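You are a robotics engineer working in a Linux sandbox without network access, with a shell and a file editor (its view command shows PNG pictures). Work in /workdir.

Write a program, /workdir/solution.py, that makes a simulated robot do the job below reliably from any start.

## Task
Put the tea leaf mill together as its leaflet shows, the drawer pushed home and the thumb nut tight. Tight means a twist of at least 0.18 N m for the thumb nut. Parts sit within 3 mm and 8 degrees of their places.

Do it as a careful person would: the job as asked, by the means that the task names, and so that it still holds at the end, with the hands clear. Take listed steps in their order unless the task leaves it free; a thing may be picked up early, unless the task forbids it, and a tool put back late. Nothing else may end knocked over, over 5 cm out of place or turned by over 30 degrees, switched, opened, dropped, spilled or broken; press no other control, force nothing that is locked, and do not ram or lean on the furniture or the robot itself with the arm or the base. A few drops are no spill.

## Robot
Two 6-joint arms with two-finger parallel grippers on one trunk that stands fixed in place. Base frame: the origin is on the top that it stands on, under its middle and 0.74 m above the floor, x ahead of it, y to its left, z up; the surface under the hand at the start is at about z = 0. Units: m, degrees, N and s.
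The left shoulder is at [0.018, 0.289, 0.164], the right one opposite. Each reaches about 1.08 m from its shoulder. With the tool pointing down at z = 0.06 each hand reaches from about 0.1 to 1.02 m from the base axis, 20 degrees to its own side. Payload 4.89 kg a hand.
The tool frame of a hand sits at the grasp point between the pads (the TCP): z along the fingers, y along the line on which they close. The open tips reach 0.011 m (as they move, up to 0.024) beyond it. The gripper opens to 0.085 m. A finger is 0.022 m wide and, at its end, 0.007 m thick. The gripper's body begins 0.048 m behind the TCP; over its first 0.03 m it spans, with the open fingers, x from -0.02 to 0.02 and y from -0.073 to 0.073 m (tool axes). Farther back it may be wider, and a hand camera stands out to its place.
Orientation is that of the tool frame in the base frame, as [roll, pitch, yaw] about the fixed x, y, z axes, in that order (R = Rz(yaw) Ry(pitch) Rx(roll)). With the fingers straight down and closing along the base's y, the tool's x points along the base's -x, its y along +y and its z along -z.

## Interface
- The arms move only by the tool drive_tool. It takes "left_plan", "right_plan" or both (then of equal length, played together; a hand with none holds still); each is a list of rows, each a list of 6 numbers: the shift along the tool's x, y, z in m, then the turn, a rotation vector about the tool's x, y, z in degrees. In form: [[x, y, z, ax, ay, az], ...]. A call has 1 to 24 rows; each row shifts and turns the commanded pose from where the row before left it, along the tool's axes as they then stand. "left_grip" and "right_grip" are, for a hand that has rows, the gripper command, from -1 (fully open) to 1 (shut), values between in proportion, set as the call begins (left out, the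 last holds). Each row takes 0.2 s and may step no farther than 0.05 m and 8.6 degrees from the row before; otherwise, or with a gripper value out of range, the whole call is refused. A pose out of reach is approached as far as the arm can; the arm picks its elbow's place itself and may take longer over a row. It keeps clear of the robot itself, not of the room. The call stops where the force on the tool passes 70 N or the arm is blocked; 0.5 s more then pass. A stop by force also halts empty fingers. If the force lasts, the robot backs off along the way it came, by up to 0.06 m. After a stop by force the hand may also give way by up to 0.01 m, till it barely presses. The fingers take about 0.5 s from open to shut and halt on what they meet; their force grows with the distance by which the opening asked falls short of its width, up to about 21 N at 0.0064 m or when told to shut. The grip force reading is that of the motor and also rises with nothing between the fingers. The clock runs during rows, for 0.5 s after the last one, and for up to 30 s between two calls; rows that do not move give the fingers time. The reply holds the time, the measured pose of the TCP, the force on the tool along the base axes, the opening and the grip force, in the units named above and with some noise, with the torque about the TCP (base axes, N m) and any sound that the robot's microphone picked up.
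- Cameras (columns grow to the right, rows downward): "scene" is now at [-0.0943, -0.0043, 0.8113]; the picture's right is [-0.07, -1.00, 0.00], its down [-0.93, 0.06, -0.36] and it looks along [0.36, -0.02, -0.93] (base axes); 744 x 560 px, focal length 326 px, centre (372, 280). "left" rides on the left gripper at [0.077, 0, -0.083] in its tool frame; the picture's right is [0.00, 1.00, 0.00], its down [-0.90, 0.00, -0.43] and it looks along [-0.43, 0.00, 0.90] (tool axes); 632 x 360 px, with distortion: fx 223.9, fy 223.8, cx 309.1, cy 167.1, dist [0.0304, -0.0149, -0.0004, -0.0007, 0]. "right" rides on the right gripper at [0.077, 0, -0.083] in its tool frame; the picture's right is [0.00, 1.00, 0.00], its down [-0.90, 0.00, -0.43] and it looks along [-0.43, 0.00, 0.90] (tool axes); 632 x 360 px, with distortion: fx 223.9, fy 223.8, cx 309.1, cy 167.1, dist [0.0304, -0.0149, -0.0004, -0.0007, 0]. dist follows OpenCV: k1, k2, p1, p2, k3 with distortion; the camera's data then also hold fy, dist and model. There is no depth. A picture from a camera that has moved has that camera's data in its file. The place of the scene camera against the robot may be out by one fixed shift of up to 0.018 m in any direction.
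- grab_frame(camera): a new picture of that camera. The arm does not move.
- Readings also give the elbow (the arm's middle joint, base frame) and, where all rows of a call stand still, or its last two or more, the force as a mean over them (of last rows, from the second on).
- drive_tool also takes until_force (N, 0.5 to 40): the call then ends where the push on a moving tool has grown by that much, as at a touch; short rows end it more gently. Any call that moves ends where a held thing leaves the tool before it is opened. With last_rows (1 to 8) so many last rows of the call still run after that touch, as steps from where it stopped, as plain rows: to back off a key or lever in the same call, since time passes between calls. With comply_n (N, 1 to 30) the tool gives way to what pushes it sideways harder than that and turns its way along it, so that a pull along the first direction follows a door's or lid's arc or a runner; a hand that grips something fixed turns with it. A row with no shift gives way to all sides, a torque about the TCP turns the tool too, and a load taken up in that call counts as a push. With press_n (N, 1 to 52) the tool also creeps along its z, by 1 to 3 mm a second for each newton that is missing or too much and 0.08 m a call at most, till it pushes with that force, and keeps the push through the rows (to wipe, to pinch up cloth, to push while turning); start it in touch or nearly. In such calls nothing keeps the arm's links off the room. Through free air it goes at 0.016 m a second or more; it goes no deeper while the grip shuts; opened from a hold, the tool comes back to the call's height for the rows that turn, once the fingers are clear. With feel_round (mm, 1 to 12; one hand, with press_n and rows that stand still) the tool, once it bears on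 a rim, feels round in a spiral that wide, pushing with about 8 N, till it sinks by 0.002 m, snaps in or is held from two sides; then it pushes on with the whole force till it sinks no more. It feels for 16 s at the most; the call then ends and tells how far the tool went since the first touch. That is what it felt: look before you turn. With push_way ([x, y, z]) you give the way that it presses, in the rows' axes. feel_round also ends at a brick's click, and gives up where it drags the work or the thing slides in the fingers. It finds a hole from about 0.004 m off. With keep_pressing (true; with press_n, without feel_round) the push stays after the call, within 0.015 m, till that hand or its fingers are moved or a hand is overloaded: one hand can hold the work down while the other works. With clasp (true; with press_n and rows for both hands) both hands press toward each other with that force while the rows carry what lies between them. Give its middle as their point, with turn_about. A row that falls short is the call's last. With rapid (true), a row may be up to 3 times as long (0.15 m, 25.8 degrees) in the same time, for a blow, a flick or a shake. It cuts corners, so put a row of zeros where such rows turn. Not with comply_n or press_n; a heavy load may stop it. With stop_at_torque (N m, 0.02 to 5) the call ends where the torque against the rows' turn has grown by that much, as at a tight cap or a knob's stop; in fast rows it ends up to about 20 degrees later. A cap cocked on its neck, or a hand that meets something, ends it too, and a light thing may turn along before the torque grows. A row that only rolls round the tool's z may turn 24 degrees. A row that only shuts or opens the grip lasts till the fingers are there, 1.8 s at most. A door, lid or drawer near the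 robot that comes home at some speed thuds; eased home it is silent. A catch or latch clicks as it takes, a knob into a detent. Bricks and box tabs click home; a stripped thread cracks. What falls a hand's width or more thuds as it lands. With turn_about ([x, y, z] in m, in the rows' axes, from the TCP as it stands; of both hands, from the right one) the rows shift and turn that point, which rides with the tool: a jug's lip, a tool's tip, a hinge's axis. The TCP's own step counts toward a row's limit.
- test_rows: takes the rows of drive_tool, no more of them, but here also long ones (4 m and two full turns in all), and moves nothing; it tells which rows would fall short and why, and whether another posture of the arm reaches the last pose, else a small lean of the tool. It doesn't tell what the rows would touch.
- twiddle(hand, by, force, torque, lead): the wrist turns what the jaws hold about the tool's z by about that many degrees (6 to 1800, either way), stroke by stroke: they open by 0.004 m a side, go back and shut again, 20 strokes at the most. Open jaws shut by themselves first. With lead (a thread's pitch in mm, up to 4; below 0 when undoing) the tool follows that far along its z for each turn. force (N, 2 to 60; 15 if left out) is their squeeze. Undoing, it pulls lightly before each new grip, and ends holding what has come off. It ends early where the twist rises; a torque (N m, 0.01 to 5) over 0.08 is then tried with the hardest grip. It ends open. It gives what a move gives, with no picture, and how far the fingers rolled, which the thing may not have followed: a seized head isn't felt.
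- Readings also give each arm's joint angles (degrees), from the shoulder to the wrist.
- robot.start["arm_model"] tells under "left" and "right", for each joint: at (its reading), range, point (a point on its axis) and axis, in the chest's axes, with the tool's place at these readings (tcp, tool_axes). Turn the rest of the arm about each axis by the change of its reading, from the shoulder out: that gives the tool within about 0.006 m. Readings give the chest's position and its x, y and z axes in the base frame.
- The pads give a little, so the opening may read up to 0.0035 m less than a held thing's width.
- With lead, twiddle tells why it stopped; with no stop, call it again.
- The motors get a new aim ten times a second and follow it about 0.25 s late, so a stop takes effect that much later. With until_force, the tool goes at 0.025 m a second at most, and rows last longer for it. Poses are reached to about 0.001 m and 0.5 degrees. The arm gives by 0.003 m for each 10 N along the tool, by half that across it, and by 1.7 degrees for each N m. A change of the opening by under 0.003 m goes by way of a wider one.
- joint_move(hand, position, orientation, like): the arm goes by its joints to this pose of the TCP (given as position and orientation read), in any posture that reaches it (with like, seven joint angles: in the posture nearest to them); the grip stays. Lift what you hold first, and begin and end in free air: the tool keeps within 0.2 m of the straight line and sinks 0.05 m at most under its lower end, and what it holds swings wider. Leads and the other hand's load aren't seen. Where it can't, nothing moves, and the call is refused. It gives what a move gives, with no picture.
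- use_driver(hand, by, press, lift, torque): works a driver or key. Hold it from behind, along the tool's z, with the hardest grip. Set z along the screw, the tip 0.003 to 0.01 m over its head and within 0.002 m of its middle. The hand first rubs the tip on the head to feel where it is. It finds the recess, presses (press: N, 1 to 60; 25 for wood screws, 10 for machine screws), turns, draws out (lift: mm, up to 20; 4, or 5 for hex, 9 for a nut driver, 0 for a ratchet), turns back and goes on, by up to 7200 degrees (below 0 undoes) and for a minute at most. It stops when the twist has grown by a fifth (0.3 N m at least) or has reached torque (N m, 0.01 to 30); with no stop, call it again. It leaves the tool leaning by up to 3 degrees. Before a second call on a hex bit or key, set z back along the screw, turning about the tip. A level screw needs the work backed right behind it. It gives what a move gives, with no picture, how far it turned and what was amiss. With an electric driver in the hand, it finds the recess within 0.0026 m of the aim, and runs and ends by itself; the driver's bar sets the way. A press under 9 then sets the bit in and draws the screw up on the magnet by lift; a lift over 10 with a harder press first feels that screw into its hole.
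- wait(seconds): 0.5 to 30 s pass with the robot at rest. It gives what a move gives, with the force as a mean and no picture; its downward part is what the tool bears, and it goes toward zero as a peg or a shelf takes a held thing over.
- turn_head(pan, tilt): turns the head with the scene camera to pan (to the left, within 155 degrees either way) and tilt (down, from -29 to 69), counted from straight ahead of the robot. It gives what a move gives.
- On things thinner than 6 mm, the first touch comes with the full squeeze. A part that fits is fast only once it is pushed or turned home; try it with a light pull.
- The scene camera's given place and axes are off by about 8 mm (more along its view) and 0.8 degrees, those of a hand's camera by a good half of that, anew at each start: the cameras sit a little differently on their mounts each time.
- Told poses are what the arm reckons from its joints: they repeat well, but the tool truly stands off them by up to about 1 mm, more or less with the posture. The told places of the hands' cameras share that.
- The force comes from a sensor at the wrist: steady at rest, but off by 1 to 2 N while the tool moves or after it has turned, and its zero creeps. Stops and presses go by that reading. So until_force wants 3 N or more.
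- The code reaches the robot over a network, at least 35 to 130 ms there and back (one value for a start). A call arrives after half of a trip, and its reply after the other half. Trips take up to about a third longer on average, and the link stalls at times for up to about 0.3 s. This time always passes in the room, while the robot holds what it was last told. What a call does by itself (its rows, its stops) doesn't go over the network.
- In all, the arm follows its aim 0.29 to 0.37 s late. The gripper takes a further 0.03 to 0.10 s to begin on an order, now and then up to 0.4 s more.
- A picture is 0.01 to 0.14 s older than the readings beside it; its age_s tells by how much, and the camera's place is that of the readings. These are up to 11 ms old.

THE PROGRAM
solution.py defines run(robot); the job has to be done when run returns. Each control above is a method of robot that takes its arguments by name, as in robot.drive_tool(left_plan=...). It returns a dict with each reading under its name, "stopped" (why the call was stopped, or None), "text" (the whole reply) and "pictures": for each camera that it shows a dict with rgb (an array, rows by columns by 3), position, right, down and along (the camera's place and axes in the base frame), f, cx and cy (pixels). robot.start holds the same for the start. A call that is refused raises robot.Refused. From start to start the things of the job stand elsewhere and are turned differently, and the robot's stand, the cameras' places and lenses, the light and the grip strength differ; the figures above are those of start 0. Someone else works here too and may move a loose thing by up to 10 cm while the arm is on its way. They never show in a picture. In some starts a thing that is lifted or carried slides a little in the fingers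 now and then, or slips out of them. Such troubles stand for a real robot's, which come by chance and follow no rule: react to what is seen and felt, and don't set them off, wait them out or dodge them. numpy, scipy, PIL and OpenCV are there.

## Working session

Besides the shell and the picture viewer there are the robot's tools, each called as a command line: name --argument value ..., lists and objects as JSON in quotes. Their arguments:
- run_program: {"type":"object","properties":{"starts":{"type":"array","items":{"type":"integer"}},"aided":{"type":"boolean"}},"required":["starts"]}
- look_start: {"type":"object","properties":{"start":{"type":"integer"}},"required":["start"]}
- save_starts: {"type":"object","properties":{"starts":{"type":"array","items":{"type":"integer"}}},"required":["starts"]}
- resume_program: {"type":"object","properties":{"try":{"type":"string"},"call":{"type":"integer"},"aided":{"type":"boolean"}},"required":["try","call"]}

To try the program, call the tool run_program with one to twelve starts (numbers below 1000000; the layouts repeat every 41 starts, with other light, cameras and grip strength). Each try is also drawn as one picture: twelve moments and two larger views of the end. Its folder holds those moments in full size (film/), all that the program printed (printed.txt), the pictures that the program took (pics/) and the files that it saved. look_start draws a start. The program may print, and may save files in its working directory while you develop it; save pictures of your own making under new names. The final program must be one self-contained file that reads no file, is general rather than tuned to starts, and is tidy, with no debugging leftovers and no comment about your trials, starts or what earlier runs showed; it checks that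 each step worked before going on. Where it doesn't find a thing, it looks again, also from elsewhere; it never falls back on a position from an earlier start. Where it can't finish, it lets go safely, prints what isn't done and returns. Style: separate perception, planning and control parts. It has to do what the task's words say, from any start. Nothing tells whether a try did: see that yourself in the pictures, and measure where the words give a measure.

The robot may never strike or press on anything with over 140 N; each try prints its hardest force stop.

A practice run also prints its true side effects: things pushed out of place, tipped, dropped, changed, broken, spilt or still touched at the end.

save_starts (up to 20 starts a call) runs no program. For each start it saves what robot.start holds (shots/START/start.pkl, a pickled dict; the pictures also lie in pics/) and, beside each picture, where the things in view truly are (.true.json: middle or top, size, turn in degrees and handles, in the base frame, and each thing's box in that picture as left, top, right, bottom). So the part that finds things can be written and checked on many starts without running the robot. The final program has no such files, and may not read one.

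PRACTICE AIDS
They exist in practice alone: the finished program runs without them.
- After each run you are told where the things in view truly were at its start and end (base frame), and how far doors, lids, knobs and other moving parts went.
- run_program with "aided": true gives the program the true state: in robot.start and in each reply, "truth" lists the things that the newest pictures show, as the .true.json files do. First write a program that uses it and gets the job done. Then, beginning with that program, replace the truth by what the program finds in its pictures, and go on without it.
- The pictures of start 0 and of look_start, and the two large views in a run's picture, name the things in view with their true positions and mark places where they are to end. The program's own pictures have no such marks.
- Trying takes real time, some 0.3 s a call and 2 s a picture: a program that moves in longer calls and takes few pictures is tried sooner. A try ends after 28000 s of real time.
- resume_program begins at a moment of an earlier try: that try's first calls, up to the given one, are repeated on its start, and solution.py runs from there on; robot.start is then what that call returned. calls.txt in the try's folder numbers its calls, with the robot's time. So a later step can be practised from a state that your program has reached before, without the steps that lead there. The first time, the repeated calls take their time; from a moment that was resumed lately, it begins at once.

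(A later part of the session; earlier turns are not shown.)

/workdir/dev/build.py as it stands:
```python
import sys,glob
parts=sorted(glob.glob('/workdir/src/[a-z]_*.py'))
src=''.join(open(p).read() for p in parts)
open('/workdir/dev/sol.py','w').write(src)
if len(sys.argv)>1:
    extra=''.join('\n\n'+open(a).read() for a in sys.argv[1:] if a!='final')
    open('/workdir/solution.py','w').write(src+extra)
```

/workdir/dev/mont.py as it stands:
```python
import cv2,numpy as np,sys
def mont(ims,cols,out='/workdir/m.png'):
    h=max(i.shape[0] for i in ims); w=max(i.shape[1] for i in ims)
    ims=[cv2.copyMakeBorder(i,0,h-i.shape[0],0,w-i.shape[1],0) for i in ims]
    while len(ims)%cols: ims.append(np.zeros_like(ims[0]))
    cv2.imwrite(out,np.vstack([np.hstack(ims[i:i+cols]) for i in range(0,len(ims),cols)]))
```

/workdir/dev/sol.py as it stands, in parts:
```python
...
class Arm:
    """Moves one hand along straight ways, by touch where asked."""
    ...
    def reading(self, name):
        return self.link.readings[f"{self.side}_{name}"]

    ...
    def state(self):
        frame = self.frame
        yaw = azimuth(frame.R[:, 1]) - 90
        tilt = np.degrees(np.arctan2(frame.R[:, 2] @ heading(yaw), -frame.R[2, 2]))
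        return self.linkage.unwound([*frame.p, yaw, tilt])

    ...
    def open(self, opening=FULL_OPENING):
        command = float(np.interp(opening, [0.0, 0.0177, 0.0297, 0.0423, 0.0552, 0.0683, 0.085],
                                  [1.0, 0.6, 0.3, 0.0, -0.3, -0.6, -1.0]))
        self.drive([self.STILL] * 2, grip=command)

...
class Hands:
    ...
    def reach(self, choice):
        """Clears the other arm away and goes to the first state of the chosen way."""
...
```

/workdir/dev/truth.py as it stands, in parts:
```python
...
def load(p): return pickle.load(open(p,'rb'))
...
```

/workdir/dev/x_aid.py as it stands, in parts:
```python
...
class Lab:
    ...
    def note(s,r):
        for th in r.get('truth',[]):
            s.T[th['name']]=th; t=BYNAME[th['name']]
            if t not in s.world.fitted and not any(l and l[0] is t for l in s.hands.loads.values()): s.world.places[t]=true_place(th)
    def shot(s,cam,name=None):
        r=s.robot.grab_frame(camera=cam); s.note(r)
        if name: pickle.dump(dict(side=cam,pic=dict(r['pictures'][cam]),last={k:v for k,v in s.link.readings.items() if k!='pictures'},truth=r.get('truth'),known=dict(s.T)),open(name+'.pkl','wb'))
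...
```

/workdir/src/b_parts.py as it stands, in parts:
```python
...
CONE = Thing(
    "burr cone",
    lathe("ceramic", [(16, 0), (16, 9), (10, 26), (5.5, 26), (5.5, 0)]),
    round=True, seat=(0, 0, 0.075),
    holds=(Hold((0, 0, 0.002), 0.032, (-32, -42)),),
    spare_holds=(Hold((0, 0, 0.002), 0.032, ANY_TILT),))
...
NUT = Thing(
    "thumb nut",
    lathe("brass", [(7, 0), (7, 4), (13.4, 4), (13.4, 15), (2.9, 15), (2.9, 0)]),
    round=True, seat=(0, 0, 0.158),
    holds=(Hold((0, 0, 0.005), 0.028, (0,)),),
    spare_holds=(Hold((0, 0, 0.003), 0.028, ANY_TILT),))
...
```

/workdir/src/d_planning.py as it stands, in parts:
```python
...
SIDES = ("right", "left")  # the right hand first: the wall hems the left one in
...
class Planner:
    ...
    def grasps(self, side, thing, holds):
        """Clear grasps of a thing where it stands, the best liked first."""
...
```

run_program --starts '[1,2,3,4,5,7,9,10,12,16,18,28]' --aided true

```text
start 1: the program ran to its end; ended at 66 s after 35 calls; force stops 0; side effects: none; picture: runs/014_start1/film.png
truly, at the start (base frame, m): leaf mill base middle [0.21, -0.137, 0.085], turned 157.0 degrees; powder drawer middle [0.294, 0.113, 0.017], turned 0.0 degrees; burr cone middle [0.423, 0.268, 0.013], turned -176.0 degrees; burr ring middle [0.136, 0.129, 0.01], turned -88.0 degrees; copper hopper middle [0.421, 0.04, 0.025], turned 25.0 degrees; hopper lid middle [0.136, 0.041, 0.011], turned 12.0 degrees; mill crank middle [0.341, -0.308, 0.018], turned -9.0 degrees; thumb nut middle [0.26, -0.308, 0.008], turned -76.0 degrees; leaflet middle [0.582, -0.043, 0.133], turned -93.0 degrees
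truly, at the end (base frame, m): leaf mill base middle [0.21, -0.137, 0.085], turned 157.0 degrees; powder drawer middle [0.294, 0.113, 0.017], turned 0.0 degrees; burr cone middle [0.423, 0.268, 0.013], turned -176.0 degrees; burr ring middle [0.136, 0.129, 0.01], turned -88.0 degrees; copper hopper middle [0.421, 0.04, 0.025], turned 25.0 degrees; hopper lid middle [0.136, 0.041, 0.011], turned 12.0 degrees; mill crank middle [0.341, -0.308, 0.018], turned -9.0 degrees; thumb nut middle [0.26, -0.308, 0.008], turned -76.0 degrees; leaflet middle [0.582, -0.043, 0.133], turned -93.0 degrees
wall 0.52
True
True
cal [[  0.311  -0.137   0.244  -0.    -25.   ]]
cal [[  0.21   -0.082   0.265  90.    -10.   ]]
cal [[  0.21   -0.192   0.265 -90.    -10.   ]]
cal [[ 0.165 -0.137  0.268  0.    20.   ]]
powder drawer ('right', array([ 0.294,  0.096,  0.128, 90.   ,  0.   ])) 22.3
burr cone ('right', array([  0.371,   0.298,   0.112, 150.   , -32.   ])) 25.7
burr ring ('right', array([  0.187,   0.158,   0.117,  30.   , -32.   ])) 28.6
copper hopper ('right', array([  0.462,   0.081,   0.132,  45.   , -32.   ])) 40.1
hopper lid ('right', array([  0.136,   0.041,   0.138, 165.   ,   0.   ])) 42.8
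mill crank ('right', array([ 0.305, -0.302,  0.126, -9.   ,  0.   ])) 49.1
thumb nut ('left', array([ 0.26 , -0.308,  0.129,  0.   ,  0.   ])) 56.3

start 2: the program ran to its end; ended at 54 s after 31 calls; force stops 0; side effects: none; picture: runs/014_start2/film.png
truly, at the start (base frame, m): leaf mill base middle [0.326, 0.04, 0.085], turned -108.0 degrees; powder drawer middle [0.156, 0.242, 0.017], turned 135.0 degrees; burr cone middle [0.404, 0.258, 0.013], turned 159.0 degrees; burr ring middle [0.303, 0.32, 0.01], turned 107.0 degrees; copper hopper middle [0.285, -0.162, 0.025], turned 157.0 degrees; hopper lid middle [0.097, -0.266, 0.011], turned -49.0 degrees; mill crank middle [0.167, 0.009, 0.018], turned -88.0 degrees; thumb nut middle [0.384, -0.14, 0.008], turned 111.0 degrees; leaflet middle [0.594, 0.205, 0.133], turned -90.0 degrees
truly, at the end (base frame, m): leaf mill base middle [0.326, 0.04, 0.085], turned -108.0 degrees; powder drawer middle [0.156, 0.242, 0.017], turned 135.0 degrees; burr cone middle [0.404, 0.258, 0.013], turned 159.0 degrees; burr ring middle [0.303, 0.32, 0.01], turned 107.0 degrees; copper hopper middle [0.285, -0.162, 0.025], turned 157.0 degrees; hopper lid middle [0.097, -0.266, 0.011], turned -49.0 degrees; mill crank middle [0.167, 0.009, 0.018], turned -88.0 degrees; thumb nut middle [0.384, -0.14, 0.008], turned 111.0 degrees; leaflet middle [0.594, 0.205, 0.133], turned -90.0 degrees
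wall 0.5511165990009473
True
True
cal [[  0.427   0.04    0.244   0.    -25.   ]]
cal [[ 0.326  0.045  0.273 90.     5.   ]]
cal [[  0.326  -0.015   0.265 -90.    -10.   ]]
cal [[ 0.281  0.04   0.268  0.    20.   ]]
powder drawer ('right', array([  0.207,   0.293,   0.115,  45.   , -32.   ])) 23.2
burr cone ('right', array([  0.434,   0.206,   0.112, -60.   , -32.   ])) 28.5
burr ring ('right', array([  0.332,   0.269,   0.117, -60.   , -32.   ])) 32.3
copper hopper ('right', array([  0.314,  -0.212,   0.132, -60.   , -32.   ])) 33.9
hopper lid ('right', array([  0.097,  -0.206,   0.125,  90.   , -32.   ])) 40.7
mill crank ('right', array([  0.166,   0.045,   0.126, -88.   ,   0.   ])) 45.5
thumb nut ('right', array([  0.384,  -0.14 ,   0.129, -90.   ,   0.   ])) 51.1

start 3: the program ran to its end; ended at 50 s after 31 calls; force stops 0; side effects: none; picture: runs/014_start3/film.png
truly, at the start (base frame, m): leaf mill base middle [0.19, -0.073, 0.085], turned 59.0 degrees; powder drawer middle [0.399, 0.438, 0.017], turned 155.0 degrees; burr cone middle [0.283, 0.251, 0.013], turned -82.0 degrees; burr ring middle [0.226, 0.11, 0.01], turned 146.0 degrees; copper hopper middle [0.193, -0.319, 0.025], turned 121.0 degrees; hopper lid middle [0.369, -0.176, 0.011], turned 146.0 degrees; mill crank middle [0.398, 0.009, 0.018], turned 105.0 degrees; thumb nut middle [0.238, -0.223, 0.008], turned -75.0 degrees; leaflet middle [0.573, 0.085, 0.133], turned -87.0 degrees
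truly, at the end (base frame, m): leaf mill base middle [0.19, -0.073, 0.085], turned 59.0 degrees; powder drawer middle [0.399, 0.438, 0.017], turned 155.0 degrees; burr cone middle [0.283, 0.251, 0.013], turned -82.0 degrees; burr ring middle [0.226, 0.11, 0.01], turned 146.0 degrees; copper hopper middle [0.193, -0.319, 0.025], turned 121.0 degrees; hopper lid middle [0.369, -0.176, 0.011], turned 146.0 degrees; mill crank middle [0.398, 0.009, 0.018], turned 105.0 degrees; thumb nut middle [0.238, -0.223, 0.008], turned -75.0 degrees; leaflet middle [0.573, 0.085, 0.133], turned -87.0 degrees
wall 0.52
True
True
cal [[  0.291  -0.073   0.244   0.    -25.   ]]
cal [[  0.19   -0.018   0.265  90.    -10.   ]]
cal [[  0.19   -0.128   0.265 -90.    -10.   ]]
cal [[ 0.145 -0.073  0.268  0.    20.   ]]
powder drawer ('right', array([ 0.386,  0.41 ,  0.128, 65.   ,  0.   ])) 23.4
burr cone ('right', array([  0.335,   0.281,   0.112,  30.   , -32.   ])) 33.6
burr ring ('right', array([  0.277,   0.139,   0.117,  30.   , -32.   ])) 35.9
copper hopper ('right', array([  0.234,  -0.278,   0.132,  45.   , -32.   ])) 37.8
hopper lid ('right', array([ 0.369, -0.176,  0.138, 45.   ,  0.   ])) 42.7
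mill crank ('right', array([  0.407,  -0.026,   0.126, 105.   ,   0.   ])) 44.8
thumb nut ('right', array([  0.238,  -0.223,   0.129, 105.   ,   0.   ])) 47.5

start 4: the program ran to its end; ended at 45 s after 30 calls; force stops 0; side effects: none; picture: runs/014_start4/film.png
truly, at the start (base frame, m): leaf mill base middle [0.391, 0.026, 0.085], turned -10.0 degrees; powder drawer middle [0.194, 0.134, 0.017], turned 95.0 degrees; burr cone middle [0.17, 0.343, 0.013], turned -9.0 degrees; burr ring middle [0.386, 0.159, 0.01], turned 65.0 degrees; copper hopper middle [0.284, -0.227, 0.025], turned -60.0 degrees; hopper lid middle [0.096, -0.139, 0.011], turned -23.0 degrees; mill crank middle [0.093, -0.291, 0.018], turned 42.0 degrees; thumb nut middle [0.445, -0.196, 0.008], turned 8.0 degrees; leaflet middle [0.622, -0.069, 0.133], turned -89.0 degrees
truly, at the end (base frame, m): leaf mill base middle [0.318, 0.056, 0.085], turned -11.0 degrees; powder drawer middle [0.194, 0.134, 0.017], turned 95.0 degrees; burr cone middle [0.17, 0.343, 0.013], turned -9.0 degrees; burr ring middle [0.386, 0.159, 0.01], turned 65.0 degrees; copper hopper middle [0.284, -0.227, 0.025], turned -60.0 degrees; hopper lid middle [0.096, -0.139, 0.011], turned -23.0 degrees; mill crank middle [0.093, -0.291, 0.018], turned 42.0 degrees; thumb nut middle [0.445, -0.196, 0.008], turned 8.0 degrees; leaflet middle [0.622, -0.069, 0.133], turned -89.0 degrees
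wall 0.52
True
True
cal [[  0.492   0.026   0.244   0.    -25.   ]]
cal [[ 0.391  0.031  0.273 90.     5.   ]]
cal [[  0.391  -0.029   0.265 -90.    -10.   ]]
cal [[ 0.346  0.026  0.268  0.    20.   ]]
powder drawer ('right', array([  0.266,   0.14 ,   0.115,   5.   , -32.   ])) 22.9
burr cone ('right', array([  0.228,   0.358,   0.112,  15.   , -32.   ])) 25.3
burr ring ('right', array([  0.415,   0.21 ,   0.117,  60.   , -32.   ])) 30.0
copper hopper ('right', array([  0.313,  -0.177,   0.132,  60.   , -32.   ])) 32.3
hopper lid ('right', array([ 0.096, -0.139,  0.138, 60.   ,  0.   ])) 37.6
mill crank ('right', array([  0.135,  -0.209,   0.125,  75.   , -32.   ])) 39.8
thumb nut ('right', array([ 0.445, -0.196,  0.129, 75.   ,  0.   ])) 41.9

start 5: the program ran to its end; ended at 50 s after 31 calls; force stops 0; side effects: none; picture: runs/014_start5/film.png
truly, at the start (base frame, m): leaf mill base middle [0.196, -0.114, 0.085], turned 175.0 degrees; powder drawer middle [0.177, 0.114, 0.017], turned 158.0 degrees; burr cone middle [0.406, 0.049, 0.013], turned 16.0 degrees; burr ring middle [0.275, 0.161, 0.01], turned -137.0 degrees; copper hopper middle [0.365, -0.109, 0.025], turned -82.0 degrees; hopper lid middle [0.224, -0.278, 0.011], turned 127.0 degrees; mill crank middle [0.326, 0.035, 0.018], turned 90.0 degrees; thumb nut middle [0.345, -0.307, 0.008], turned 119.0 degrees; leaflet middle [0.559, -0.001, 0.133], turned -92.0 degrees
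truly, at the end (base frame, m): leaf mill base middle [0.222, -0.047, 0.085], turned 166.0 degrees; powder drawer middle [0.177, 0.114, 0.017], turned 158.0 degrees; burr cone middle [0.406, 0.049, 0.013], turned 16.0 degrees; burr ring middle [0.275, 0.161, 0.01], turned -137.0 degrees; copper hopper middle [0.365, -0.109, 0.025], turned -82.0 degrees; hopper lid middle [0.224, -0.278, 0.011], turned 127.0 degrees; mill crank middle [0.326, 0.035, 0.018], turned 90.0 degrees; thumb nut middle [0.345, -0.307, 0.008], turned 119.0 degrees; leaflet middle [0.559, -0.001, 0.133], turned -92.0 degrees
wall 0.52
True
True
cal [[  0.297  -0.114   0.244   0.    -25.   ]]
cal [[  0.196  -0.059   0.265  90.    -10.   ]]
cal [[  0.196  -0.169   0.265 -90.    -10.   ]]
cal [[ 0.151 -0.114  0.268  0.    20.   ]]
powder drawer ('right', array([  0.204,   0.181,   0.115,  68.   , -32.   ])) 23.7
burr cone ('right', array([  0.354,   0.079,   0.112, 150.   , -32.   ])) 29.5
burr ring ('right', array([  0.304,   0.212,   0.117,  60.   , -32.   ])) 32.8
copper hopper ('right', array([  0.365,  -0.051,   0.132,  90.   , -32.   ])) 36.2
hopper lid ('right', array([  0.24 ,  -0.22 ,   0.125,  75.   , -32.   ])) 38.7
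mill crank ('right', array([ 0.326,  0.07 ,  0.138, 75.   ,  0.   ])) 41.0
thumb nut ('right', array([ 0.345, -0.307,  0.129, 75.   ,  0.   ])) 46.9

start 7: the program ran to its end; ended at 48 s after 29 calls; force stops 0; side effects: none; picture: runs/014_start7/film.png
truly, at the start (base frame, m): leaf mill base middle [0.209, -0.039, 0.085], turned -127.0 degrees; powder drawer middle [0.336, 0.141, 0.017], turned 107.0 degrees; burr cone middle [0.202, 0.172, 0.013], turned 176.0 degrees; burr ring middle [0.222, 0.283, 0.01], turned -52.0 degrees; copper hopper middle [0.077, -0.224, 0.025], turned -71.0 degrees; mill crank middle [0.329, -0.226, 0.018], turned -178.0 degrees; leaflet middle [0.552, -0.085, 0.133], turned -86.0 degrees
truly, at the end (base frame, m): leaf mill base middle [0.209, -0.039, 0.085], turned -127.0 degrees; powder drawer middle [0.336, 0.141, 0.017], turned 107.0 degrees; burr cone middle [0.202, 0.172, 0.013], turned 176.0 degrees; burr ring middle [0.222, 0.283, 0.01], turned -52.0 degrees; copper hopper middle [0.077, -0.224, 0.025], turned -71.0 degrees; hopper lid middle [0.242, -0.345, 0.011], turned -162.0 degrees; mill crank middle [0.329, -0.226, 0.018], turned -178.0 degrees; thumb nut middle [0.331, -0.418, 0.008], turned -142.0 degrees; leaflet middle [0.552, -0.085, 0.133], turned -86.0 degrees
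wall 0.52
True
True
cal [[  0.31   -0.039   0.244   0.    -25.   ]]
cal [[  0.209   0.016   0.265  90.    -10.   ]]
cal [[  0.209  -0.094   0.265 -90.    -10.   ]]
cal [[ 0.164 -0.039  0.268  0.    20.   ]]
powder drawer ('right', array([  0.405,   0.162,   0.115,  17.   , -32.   ])) 24.7
burr cone ('right', array([  0.26 ,   0.187,   0.112,  15.   , -32.   ])) 27.8
burr ring ('right', array([  0.279,   0.268,   0.117, -15.   , -32.   ])) 29.8
copper hopper ('right', array([  0.106,  -0.174,   0.132,  60.   , -32.   ])) 31.9
hopper lid ('right', array([  0.272,  -0.293,   0.125,  60.   , -32.   ])) 38.3
mill crank ('right', array([  0.365,  -0.225,   0.126, 182.   ,   0.   ])) 40.8
thumb nut ('right', array([  0.331,  -0.418,   0.129, 135.   ,   0.   ])) 45.2

start 9: the program ran to its end; ended at 61 s after 30 calls; force stops 0; side effects: none; picture: runs/014_start9/film.png
truly, at the start (base frame, m): leaf mill base middle [0.203, 0.137, 0.085], turned -84.0 degrees; powder drawer middle [0.265, 0.416, 0.017], turned 93.0 degrees; burr cone middle [0.146, 0.249, 0.013], turned -94.0 degrees; burr ring middle [0.363, 0.268, 0.01], turned -114.0 degrees; copper hopper middle [0.211, -0.227, 0.025], turned -93.0 degrees; hopper lid middle [0.374, -0.188, 0.011], turned -37.0 degrees; mill crank middle [0.165, 0.019, 0.018], turned 24.0 degrees; thumb nut middle [0.127, -0.319, 0.008], turned -122.0 degrees; leaflet middle [0.558, 0.225, 0.133], turned -90.0 degrees
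truly, at the end (base frame, m): leaf mill base middle [0.203, 0.137, 0.085], turned -84.0 degrees; powder drawer middle [0.265, 0.416, 0.017], turned 93.0 degrees; burr cone middle [0.146, 0.249, 0.013], turned -94.0 degrees; burr ring middle [0.363, 0.268, 0.01], turned -114.0 degrees; copper hopper middle [0.211, -0.227, 0.025], turned -93.0 degrees; hopper lid middle [0.374, -0.188, 0.011], turned -37.0 degrees; mill crank middle [0.165, 0.019, 0.018], turned 24.0 degrees; thumb nut middle [0.127, -0.319, 0.008], turned -122.0 degrees; leaflet middle [0.558, 0.225, 0.133], turned -90.0 degrees
wall 0.7003141414429255
True
True
cal [[  0.298   0.102   0.244 -20.    -25.   ]]
cal [[  0.203   0.192   0.265  90.    -10.   ]]
cal [[  0.203   0.082   0.265 -90.    -10.   ]]
cal [[ 0.158  0.137  0.268  0.    20.   ]]
powder drawer ('right', array([  0.281,   0.417,   0.128, 183.   ,   0.   ])) 31.2
STOPPED the arm fell short
burr cone ('right', array([  0.188,   0.291,   0.112,  45.   , -32.   ])) 33.2
STOPPED the arm fell short
burr ring ('right', array([  0.404,   0.227,   0.117, -45.   , -32.   ])) 34.2
copper hopper ('right', array([  0.261,  -0.256,   0.132, -30.   , -32.   ])) 41.7
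hopper lid ('right', array([  0.374,  -0.188,   0.138, -30.   ,   0.   ])) 45.5
mill crank ('right', array([  0.132,   0.004,   0.126, 204.   ,   0.   ])) 47.6
thumb nut ('right', array([  0.15 ,  -0.232,   0.091,  75.   , -50.   ])) 55.6

start 10: the program ran to its end; ended at 68 s after 35 calls; force stops 0; side effects: none; picture: runs/014_start10/film.png
truly, at the start (base frame, m): leaf mill base middle [0.182, -0.042, 0.085], turned 11.0 degrees; powder drawer middle [0.152, -0.219, 0.017], turned -24.0 degrees; burr cone middle [0.333, 0.057, 0.013], turned -30.0 degrees; burr ring middle [0.244, 0.169, 0.01], turned 135.0 degrees; copper hopper middle [0.298, -0.363, 0.025], turned -132.0 degrees; hopper lid middle [0.162, -0.361, 0.011], turned 1.0 degrees; mill crank middle [0.024, -0.282, 0.018], turned -13.0 degrees; thumb nut middle [0.359, -0.105, 0.008], turned -96.0 degrees; leaflet middle [0.574, 0.016, 0.133], turned -81.0 degrees
truly, at the end (base frame, m): leaf mill base middle [0.258, -0.068, 0.085], turned 14.0 degrees; powder drawer middle [0.152, -0.219, 0.017], turned -24.0 degrees; burr cone middle [0.333, 0.057, 0.013], turned -30.0 degrees; burr ring middle [0.244, 0.169, 0.01], turned 135.0 degrees; copper hopper middle [0.298, -0.363, 0.025], turned -132.0 degrees; hopper lid middle [0.162, -0.361, 0.011], turned 1.0 degrees; mill crank middle [0.024, -0.282, 0.018], turned -13.0 degrees; thumb nut middle [0.359, -0.105, 0.008], turned -96.0 degrees; leaflet middle [0.574, 0.016, 0.133], turned -81.0 degrees
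wall 0.52
True
True
cal [[  0.283  -0.042   0.244   0.    -25.   ]]
cal [[  0.182   0.013   0.265  90.    -10.   ]]
cal [[  0.182  -0.097   0.265 -90.    -10.   ]]
cal [[ 0.137 -0.042  0.268  0.    20.   ]]
powder drawer ('right', array([  0.172,  -0.175,   0.115,  66.   , -32.   ])) 23.8
burr cone ('right', array([  0.375,   0.099,   0.112,  45.   , -32.   ])) 27.1
burr ring ('right', array([  0.303,   0.169,   0.117,   0.   , -32.   ])) 33.4
copper hopper ('right', array([  0.356,  -0.363,   0.132,  -0.   , -32.   ])) 35.6
hopper lid ('right', array([  0.241,  -0.316,   0.102,  30.   , -50.   ])) 39.5
mill crank ('left', array([ -0.012,  -0.274,   0.126, -13.   ,   0.   ])) 41.9
thumb nut ('right', array([  0.359,  -0.105,   0.129, 180.   ,   0.   ])) 53.4

start 12: the program ran to its end; ended at 46 s after 30 calls; force stops 0; side effects: none; picture: runs/014_start12/film.png
truly, at the start (base frame, m): leaf mill base middle [0.335, 0.004, 0.085], turned -130.0 degrees; powder drawer middle [0.2, 0.163, 0.017], turned 96.0 degrees; burr cone middle [0.352, 0.292, 0.013], turned 129.0 degrees; burr ring middle [0.334, 0.362, 0.01], turned 17.0 degrees; copper hopper middle [0.27, -0.388, 0.025], turned -72.0 degrees; hopper lid middle [0.295, -0.172, 0.011], turned 70.0 degrees; mill crank middle [0.4, -0.18, 0.018], turned 69.0 degrees; thumb nut middle [0.107, -0.299, 0.008], turned 123.0 degrees; leaflet middle [0.584, -0.093, 0.133], turned -82.0 degrees
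truly, at the end (base frame, m): leaf mill base middle [0.335, 0.004, 0.085], turned -130.0 degrees; powder drawer middle [0.2, 0.163, 0.017], turned 96.0 degrees; burr cone middle [0.352, 0.292, 0.013], turned 129.0 degrees; burr ring middle [0.334, 0.362, 0.01], turned 17.0 degrees; copper hopper middle [0.27, -0.388, 0.025], turned -72.0 degrees; hopper lid middle [0.295, -0.172, 0.011], turned 70.0 degrees; mill crank middle [0.4, -0.18, 0.018], turned 69.0 degrees; thumb nut middle [0.107, -0.299, 0.008], turned 123.0 degrees
wall 0.52
True
True
cal [[  0.436   0.004   0.244  -0.    -25.   ]]
cal [[ 0.335  0.009  0.273 90.     5.   ]]
cal [[  0.335  -0.051   0.265 -90.    -10.   ]]
cal [[ 0.29   0.004  0.268  0.    20.   ]]
powder drawer ('right', array([  0.272,   0.171,   0.115,   6.   , -32.   ])) 22.7
burr cone ('right', array([  0.404,   0.262,   0.112, -30.   , -32.   ])) 27.3
burr ring ('right', array([  0.375,   0.321,   0.117, -45.   , -32.   ])) 29.3
copper hopper ('right', array([  0.32 ,  -0.417,   0.132, -30.   , -32.   ])) 30.8
hopper lid ('right', array([  0.295,  -0.172,   0.138, -30.   ,   0.   ])) 37.0
mill crank ('right', array([ 0.387, -0.214,  0.126, 69.   ,  0.   ])) 39.5
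thumb nut ('right', array([  0.13 ,  -0.212,   0.091,  75.   , -50.   ])) 43.1

start 16: the program ran to its end; ended at 61 s after 34 calls; force stops 0; side effects: none; picture: runs/014_start16/film.png
truly, at the start (base frame, m): leaf mill base middle [0.384, -0.098, 0.085], turned 97.0 degrees; powder drawer middle [0.136, -0.179, 0.017], turned 8.0 degrees; burr cone middle [0.31, 0.201, 0.013], turned 96.0 degrees; burr ring middle [0.218, 0.01, 0.01], turned -3.0 degrees; copper hopper middle [0.27, -0.347, 0.025], turned -70.0 degrees; hopper lid middle [0.358, -0.268, 0.011], turned -174.0 degrees; mill crank middle [0.324, 0.118, 0.018], turned -23.0 degrees; thumb nut middle [0.266, -0.081, 0.008], turned -57.0 degrees; leaflet middle [0.603, -0.089, 0.133], turned -84.0 degrees
truly, at the end (base frame, m): leaf mill base middle [0.377, -0.035, 0.085], turned 93.0 degrees; powder drawer middle [0.136, -0.179, 0.017], turned 8.0 degrees; burr cone middle [0.31, 0.201, 0.013], turned 96.0 degrees; burr ring middle [0.218, 0.01, 0.01], turned -3.0 degrees; copper hopper middle [0.27, -0.347, 0.025], turned -70.0 degrees; hopper lid middle [0.358, -0.268, 0.011], turned -174.0 degrees; mill crank middle [0.324, 0.118, 0.018], turned -23.0 degrees; thumb nut middle [0.266, -0.081, 0.008], turned -57.0 degrees; leaflet middle [0.603, -0.089, 0.133], turned -84.0 degrees
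wall 0.52
True
True
cal [[  0.485  -0.098   0.244   0.    -25.   ]]
cal [[  0.384  -0.043   0.265  90.    -10.   ]]
cal [[  0.384  -0.153   0.265 -90.    -10.   ]]
cal [[ 0.339 -0.098  0.268 -0.    20.   ]]
powder drawer ('left', array([ 0.138, -0.195,  0.128, 98.   ,  0.   ])) 21.6
burr cone ('right', array([  0.31 ,   0.141,   0.112, -90.   , -32.   ])) 34.2
burr ring ('right', array([  0.218,  -0.049,   0.117, -90.   , -32.   ])) 47.4
copper hopper ('right', array([  0.32 ,  -0.376,   0.132, -30.   , -32.   ])) 49.5
hopper lid ('right', array([  0.358,  -0.268,   0.138, -30.   ,   0.   ])) 52.3
mill crank ('right', array([  0.29 ,   0.132,   0.126, -23.   ,   0.   ])) 54.0
thumb nut ('right', array([  0.266,  -0.081,   0.129, -15.   ,   0.   ])) 58.8

start 18: the program ran to its end; ended at 57 s after 32 calls; force stops 0; side effects: none; picture: runs/014_start18/film.png
truly, at the start (base frame, m): leaf mill base middle [0.182, 0.036, 0.085], turned -36.0 degrees; powder drawer middle [0.214, 0.293, 0.017], turned -56.0 degrees; burr cone middle [0.248, 0.196, 0.013], turned 55.0 degrees; burr ring middle [0.353, 0.159, 0.01], turned -12.0 degrees; hopper lid middle [0.048, -0.123, 0.011], turned -127.0 degrees; mill crank middle [0.329, -0.132, 0.018], turned -137.0 degrees; thumb nut middle [0.322, -0.221, 0.008], turned 44.0 degrees; leaflet middle [0.572, 0.068, 0.133], turned -93.0 degrees
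truly, at the end (base frame, m): leaf mill base middle [0.182, 0.036, 0.085], turned -36.0 degrees; powder drawer middle [0.214, 0.293, 0.017], turned -56.0 degrees; burr cone middle [0.248, 0.196, 0.013], turned 55.0 degrees; burr ring middle [0.353, 0.159, 0.01], turned -12.0 degrees; copper hopper middle [0.19, -0.371, 0.025], turned -112.0 degrees; hopper lid middle [0.048, -0.123, 0.011], turned -127.0 degrees; mill crank middle [0.329, -0.132, 0.018], turned -137.0 degrees; thumb nut middle [0.322, -0.221, 0.008], turned 44.0 degrees; leaflet middle [0.572, 0.068, 0.133], turned -93.0 degrees
wall 0.52
True
True
cal [[  0.283   0.036   0.244   0.    -25.   ]]
cal [[  0.182   0.091   0.265  90.    -10.   ]]
cal [[  0.182  -0.019   0.265 -90.    -10.   ]]
cal [[ 0.137  0.036  0.268  0.    20.   ]]
powder drawer ('right', array([  0.206,   0.288,   0.128, 214.   ,   0.   ])) 25.0
burr cone ('right', array([  0.308,   0.196,   0.112,  -0.   , -32.   ])) 32.2
burr ring ('right', array([  0.412,   0.159,   0.117,   0.   , -32.   ])) 40.6
copper hopper ('right', array([  0.219,  -0.321,   0.132,  60.   , -32.   ])) 42.2
hopper lid ('right', array([ 0.048, -0.123,  0.138, 60.   ,  0.   ])) 45.8
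mill crank ('right', array([   0.356,   -0.107,    0.126, -137.   ,    0.   ])) 48.2
thumb nut ('right', array([   0.322,   -0.221,    0.129, -120.   ,    0.   ])) 55.0

start 28: the program ran to its end; ended at 58 s after 32 calls; force stops 0; side effects: none; picture: runs/014_start28/film.png
truly, at the start (base frame, m): leaf mill base middle [0.194, -0.153, 0.085], turned -153.0 degrees; powder drawer middle [0.276, 0.07, 0.017], turned -89.0 degrees; burr cone middle [0.039, 0.155, 0.013], turned 76.0 degrees; burr ring middle [0.271, 0.298, 0.01], turned -112.0 degrees; copper hopper middle [0.388, -0.025, 0.025], turned 127.0 degrees; hopper lid middle [0.4, -0.283, 0.011], turned 108.0 degrees; mill crank middle [0.148, -0.001, 0.018], turned 114.0 degrees; thumb nut middle [0.275, -0.328, 0.008], turned 160.0 degrees; leaflet middle [0.598, 0.082, 0.133], turned -98.0 degrees
truly, at the end (base frame, m): leaf mill base middle [0.194, -0.153, 0.085], turned -153.0 degrees; powder drawer middle [0.276, 0.07, 0.017], turned -89.0 degrees; burr cone middle [0.039, 0.155, 0.013], turned 76.0 degrees; burr ring middle [0.271, 0.298, 0.01], turned -112.0 degrees; copper hopper middle [0.388, -0.025, 0.025], turned 127.0 degrees; hopper lid middle [0.4, -0.283, 0.011], turned 108.0 degrees; mill crank middle [0.148, -0.001, 0.018], turned 114.0 degrees; thumb nut middle [0.275, -0.328, 0.008], turned 160.0 degrees; leaflet middle [0.598, 0.082, 0.133], turned -98.0 degrees
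wall 0.52
True
True
cal [[  0.295  -0.153   0.244   0.    -25.   ]]
cal [[  0.194  -0.098   0.265  90.    -10.   ]]
cal [[  0.194  -0.208   0.265 -90.    -10.   ]]
cal [[ 0.149 -0.153  0.268  0.    20.   ]]
powder drawer ('right', array([  0.204,   0.069,   0.115, 181.   , -32.   ])) 22.9
burr cone ('right', array([  0.097,   0.17 ,   0.112,  15.   , -32.   ])) 29.4
burr ring ('right', array([  0.328,   0.313,   0.117,  15.   , -32.   ])) 38.6
copper hopper ('right', array([  0.438,  -0.054,   0.132, -30.   , -32.   ])) 41.0
hopper lid ('right', array([  0.4  ,  -0.283,   0.138, -30.   ,   0.   ])) 46.2
mill crank ('right', array([  0.163,  -0.034,   0.126, 114.   ,   0.   ])) 48.4
thumb nut ('left', array([  0.275,  -0.328,   0.129, -30.   ,   0.   ])) 53.2
STOPPED the arm fell short
```

```bash
cd /workdir; cut -c1-330 runs/014_start9/calls.txt | sed -n 1,32p; echo; cut -c1-330 runs/014_start28/calls.txt | tail -5; cat > dev/show.py <<'EOF'
import sys,pickle,glob,cv2
from mont import mont
k=float(sys.argv[1]); cols=int(sys.argv[2])
fs=[f for a in sys.argv[3:] for f in sorted(glob.glob(a))]
ims=[]
for f in fs:
    im=cv2.resize(pickle.load(open(f,'rb'))['pic']['rgb'][...,::-1],None,fx=k,fy=k,interpolation=cv2.INTER_AREA if k<1 else cv2.INTER_CUBIC).copy()
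    cv2.putText(im,f[5:-4],(4,14),0,0.45,(0,255,255),1); ims.append(im)
mont(ims,cols)
EOF
rm -f m.png; python3 dev/show.py 0.75 4 'runs/014_*/survey_*.pkl'
```

```text
1 2.0 s drive_tool
2 4.0 s drive_tool
3 6.9 s drive_tool
4 9.3 s drive_tool
5 9.5 s grab_frame
6 9.7 s grab_frame
7 12.9 s drive_tool
8 13.0 s grab_frame
9 16.3 s drive_tool
10 19.9 s drive_tool
11 20.1 s grab_frame
12 23.8 s drive_tool
13 27.6 s drive_tool
14 27.7 s grab_frame
15 31.2 s drive_tool
16 31.3 s grab_frame
17 33.2 s drive_tool
18 34.2 s drive_tool
19 37.8 s drive_tool
20 41.7 s drive_tool
21 41.8 s grab_frame
22 45.5 s drive_tool
23 45.6 s grab_frame
24 47.6 s drive_tool
25 47.8 s grab_frame
26 53.4 s drive_tool
27 55.6 s drive_tool
28 55.7 s grab_frame
29 60.5 s drive_tool
30 60.6 s grab_frame

28 48.5 s grab_frame
29 53.2 s drive_tool
30 53.4 s grab_frame
31 56.0 s drive_tool
32 57.9 s drive_tool
```

View /workdir/m.png

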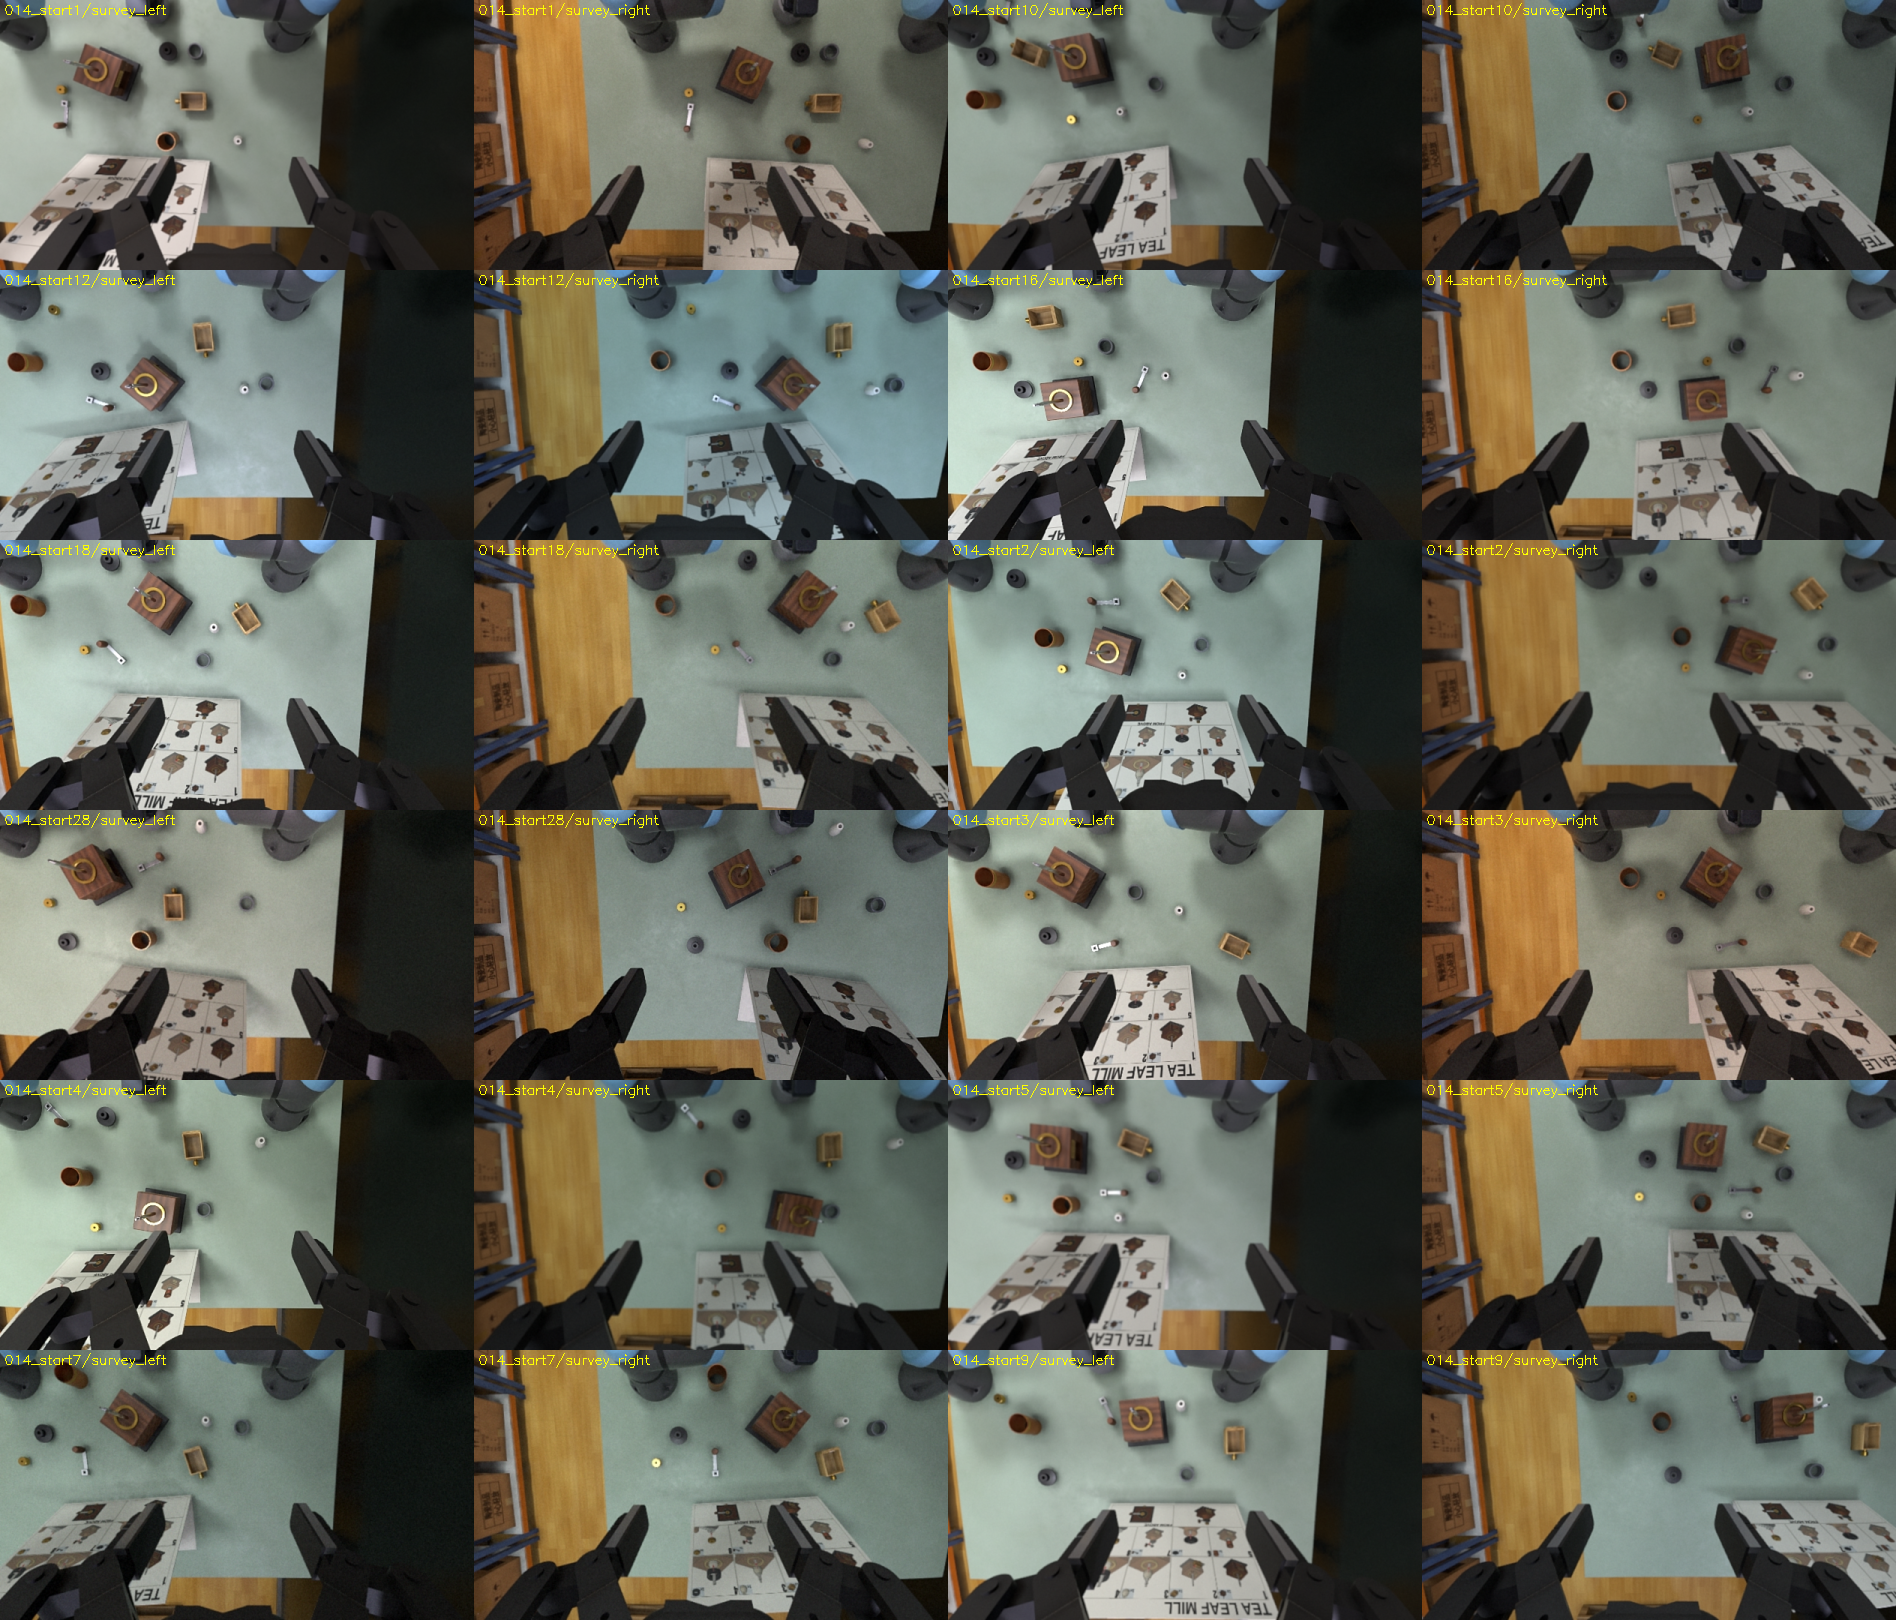

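```bash
cd /workdir && cat > dev/x_c2.py <<'EOF'
import json
def run(robot):
    np.set_printoptions(suppress=True)
    L=Lab(robot); W=L.world; H=L.hands; P=L.planner
    s=9 if L.arms['right'].state[1]>0.3 else 28
    for c in('scene','left','right'):
        L.note({'truth':json.load(open(f'/workdir/shots/{s}/pics/000_{c}.true.json'))['things']})
    W.wall=0.7003 if s==9 else 0.52
    part=CONE if s==9 else NUT
    for h,a in L.arms.items(): print(h,np.round(a.state,3),a.reading('joint angles'))
    orig=Arm.drive
    def drive(self,rows,**o):
        print(self.side,'TEST',robot.test_rows(**{self.side+'_plan':rows})['text'][:700])
        r=orig(self,rows,**o); print(r['text'][:200],'\n  ->',np.round(self.state,3),self.reading('joint angles')); return r
    Arm.drive=drive
    g=next((g for side in SIDES for g in P.grasps(side,part,part.holds)),None)
    print(g.choice)
    try: H.reach(g.choice)
    except Stopped as e: print('STOPPED',e)
    L.shot('scene','scene')
EOF
python3 dev/build.py dev/x_aid.py dev/x_c2.py
```

```text
(no output)
```

resume_program --try "runs/014_start9" --call 15 --aided true

```text
start 9: the program ran to its end; ended at 41 s after 7 calls; force stops 0; side effects: none; picture: runs/015_start9/film.png
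truly, at the start (base frame, m): leaf mill base middle [0.203, 0.137, 0.085], turned -84.0 degrees; powder drawer middle [0.265, 0.416, 0.017], turned 93.0 degrees; burr cone middle [0.146, 0.249, 0.013], turned -94.0 degrees; burr ring middle [0.363, 0.268, 0.01], turned -114.0 degrees; copper hopper middle [0.211, -0.227, 0.025], turned -93.0 degrees; hopper lid middle [0.374, -0.188, 0.011], turned -37.0 degrees; mill crank middle [0.165, 0.019, 0.018], turned 24.0 degrees; thumb nut middle [0.127, -0.319, 0.008], turned -122.0 degrees; leaflet middle [0.558, 0.225, 0.133], turned -90.0 degrees
truly, at the end (base frame, m): leaf mill base middle [0.203, 0.137, 0.085], turned -84.0 degrees; powder drawer middle [0.265, 0.416, 0.017], turned 93.0 degrees; burr cone middle [0.146, 0.249, 0.013], turned -94.0 degrees; burr ring middle [0.363, 0.268, 0.01], turned -114.0 degrees; copper hopper middle [0.211, -0.227, 0.025], turned -93.0 degrees; hopper lid middle [0.374, -0.188, 0.011], turned -37.0 degrees; mill crank middle [0.165, 0.019, 0.018], turned 24.0 degrees; thumb nut middle [0.127, -0.319, 0.008], turned -122.0 degrees; leaflet middle [0.558, 0.225, 0.133], turned -90.0 degrees
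right [ 0.158  0.137  0.268  0.204 20.2  ] [74.5, 8.2, 0.0, 96.5, 110.6, 109.3, 73.3]
left [  0.36    0.25    0.461  -0.2   -19.9  ] [5.3, -8.6, 0.0, 78.1, 49.6, 88.3, 4.8]
Choice(side='left', way=array([[ 0.275     , -0.328     ,  0.12861667, -0.        ,  0.        ],
       [ 0.275     , -0.328     ,  0.07861667, -0.        ,  0.        ],
       [ 0.275     , -0.328     ,  0.05361667, -0.        ,  0.        ],
       [ 0.275     , -0.328     ,  0.02861667, -0.        ,  0.        ]]), rest=array([ 0.52996595,  0.0061951 ,  0.45      , 30.        ,  0.        ]), score=np.float64(0.007397999999999999))
right TEST every row is in reach
t: 34.7
left_position: [0.3606, 0.2502, 0.4606]
left_orientation: [-180.0, -19.9, 179.8]
left_force: [-0.6, -0.2, -0.5]
left_moment: [0.03, -0.05, -0.02]
left_opening: 0.0852
left_gripper_force: 0.0
l 
  -> [ 0.531  0.006  0.449 29.8   -0.3  ] [30.0, 21.0, 0.0, 49.5, 70.2, 90.0, 0.2]
left TEST every row is in reach
t: 38.1
left_position: [0.2588, -0.0695, 0.209]
left_orientation: [179.9, 0.0, -141.6]
left_force: [-0.8, 0.1, 0.1]
left_moment: [-0.05, -0.09, 0.0]
left_opening: 0.0852
left_gripper_force: 0.1
left_j 
  -> [ 0.259 -0.07   0.209 38.4   -0.   ] [53.2, 5.9, 0.0, 104.4, 110.1, 90.0, 91.6]
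left TEST every row is in reach
t: 40.7
left_position: [0.2746, -0.3283, 0.1291]
left_orientation: [180.0, 0.2, -180.0]
left_force: [0.0, 0.5, -0.4]
left_moment: [-0.07, -0.01, -0.03]
left_opening: 0.0852
left_gripper_force: 0.0
lef 
  -> [ 0.275 -0.328  0.129  0.     0.2  ] [64.1, 42.8, 0.0, 62.6, 105.5, 90.2, 64.1]
```

resume_program --try "runs/014_start28" --call 29 --aided true

```text
start 28: the program ran to its end; ended at 58 s after 5 calls; force stops 0; side effects: none; picture: runs/016_start28/film.png
truly, at the start (base frame, m): leaf mill base middle [0.194, -0.153, 0.085], turned -153.0 degrees; powder drawer middle [0.276, 0.07, 0.017], turned -89.0 degrees; burr cone middle [0.039, 0.155, 0.013], turned 76.0 degrees; burr ring middle [0.271, 0.298, 0.01], turned -112.0 degrees; copper hopper middle [0.388, -0.025, 0.025], turned 127.0 degrees; hopper lid middle [0.4, -0.283, 0.011], turned 108.0 degrees; mill crank middle [0.148, -0.001, 0.018], turned 114.0 degrees; thumb nut middle [0.275, -0.328, 0.008], turned 160.0 degrees; leaflet middle [0.598, 0.082, 0.133], turned -98.0 degrees
truly, at the end (base frame, m): leaf mill base middle [0.194, -0.153, 0.085], turned -153.0 degrees; powder drawer middle [0.276, 0.07, 0.017], turned -89.0 degrees; burr cone middle [0.039, 0.155, 0.013], turned 76.0 degrees; burr ring middle [0.271, 0.298, 0.01], turned -112.0 degrees; copper hopper middle [0.388, -0.025, 0.025], turned 127.0 degrees; hopper lid middle [0.4, -0.283, 0.011], turned 108.0 degrees; mill crank middle [0.148, -0.001, 0.018], turned 114.0 degrees; thumb nut middle [0.275, -0.328, 0.008], turned 160.0 degrees; leaflet middle [0.598, 0.082, 0.133], turned -98.0 degrees
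right [  0.161  -0.035   0.126 114.      0.1  ] [55.6, -7.1, 0.0, 130.8, 124.0, 90.0, -58.4]
left [  0.528  -0.006   0.45  -30.299  -0.2  ] [29.9, 20.6, 0.0, 50.0, 70.4, 89.8, -0.3]
Choice(side='left', way=array([[  0.275     ,  -0.328     ,   0.12861667, -30.        ,
          0.        ],
       [  0.275     ,  -0.328     ,   0.07861667, -30.        ,
          0.        ],
       [  0.275     ,  -0.328     ,   0.05361667, -30.        ,
          0.        ],
       [  0.275     ,  -0.328     ,   0.02861667, -30.        ,
          0.        ]]), rest=array([ 0.52997023,  0.00608769,  0.45      , 30.        ,  0.        ]), score=np.float64(0.007397006981331185))
right TEST every row is in reach
t: 56.1
left_position: [0.5284, -0.0054, 0.4495]
left_orientation: [-179.8, -0.2, 149.7]
left_force: [0.9, 1.2, 1.3]
left_moment: [-0.17, 0.11, -0.03]
left_opening: 0.0852
left_gripper_force: 0.0
left 
  -> [ 0.201  0.277  0.17  84.8   -0.1  ] [67.8, 31.8, 0.0, 75.0, 106.7, 90.2, -17.1]
right TEST right hand would fall short: row 6, 7, 8, 9, 10, 11, 12, 13 (row 6: the arm would meet the other arm; short by 0.023 m and 3.0 degrees; no clear posture reaches the last pose from here; it does with the tool turned by [26.0, 15.0, 0.0] degrees about the base axes)
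t: 58.1
left_position: [0.5284, -0.0058, 0.4496]
left_orientation: [-179.8, -0.2, 149.7]
left_force: [1.1, 0.8, 1.4]
left_moment: [-0.13, 0.12, -0.03]
left_opening: 0.0852
left_gripper_force: 0.1
left 
  -> [ 0.339  0.164  0.286 61.899 -0.2  ] [52.4, 19.8, 0.0, 75.3, 94.8, 89.7, -9.4]
STOPPED the arm fell short
```

```bash
cd /workdir && rm -f m.png; python3 dev/show.py 0.75 4 'runs/014_start1/cal*.pkl' 'runs/014_start2/cal*.pkl' 'runs/014_start4/cal*.pkl' 'runs/014_start28/cal*.pkl' 'runs/014_start12/hover*.pkl'
```

```text
(no output)
```

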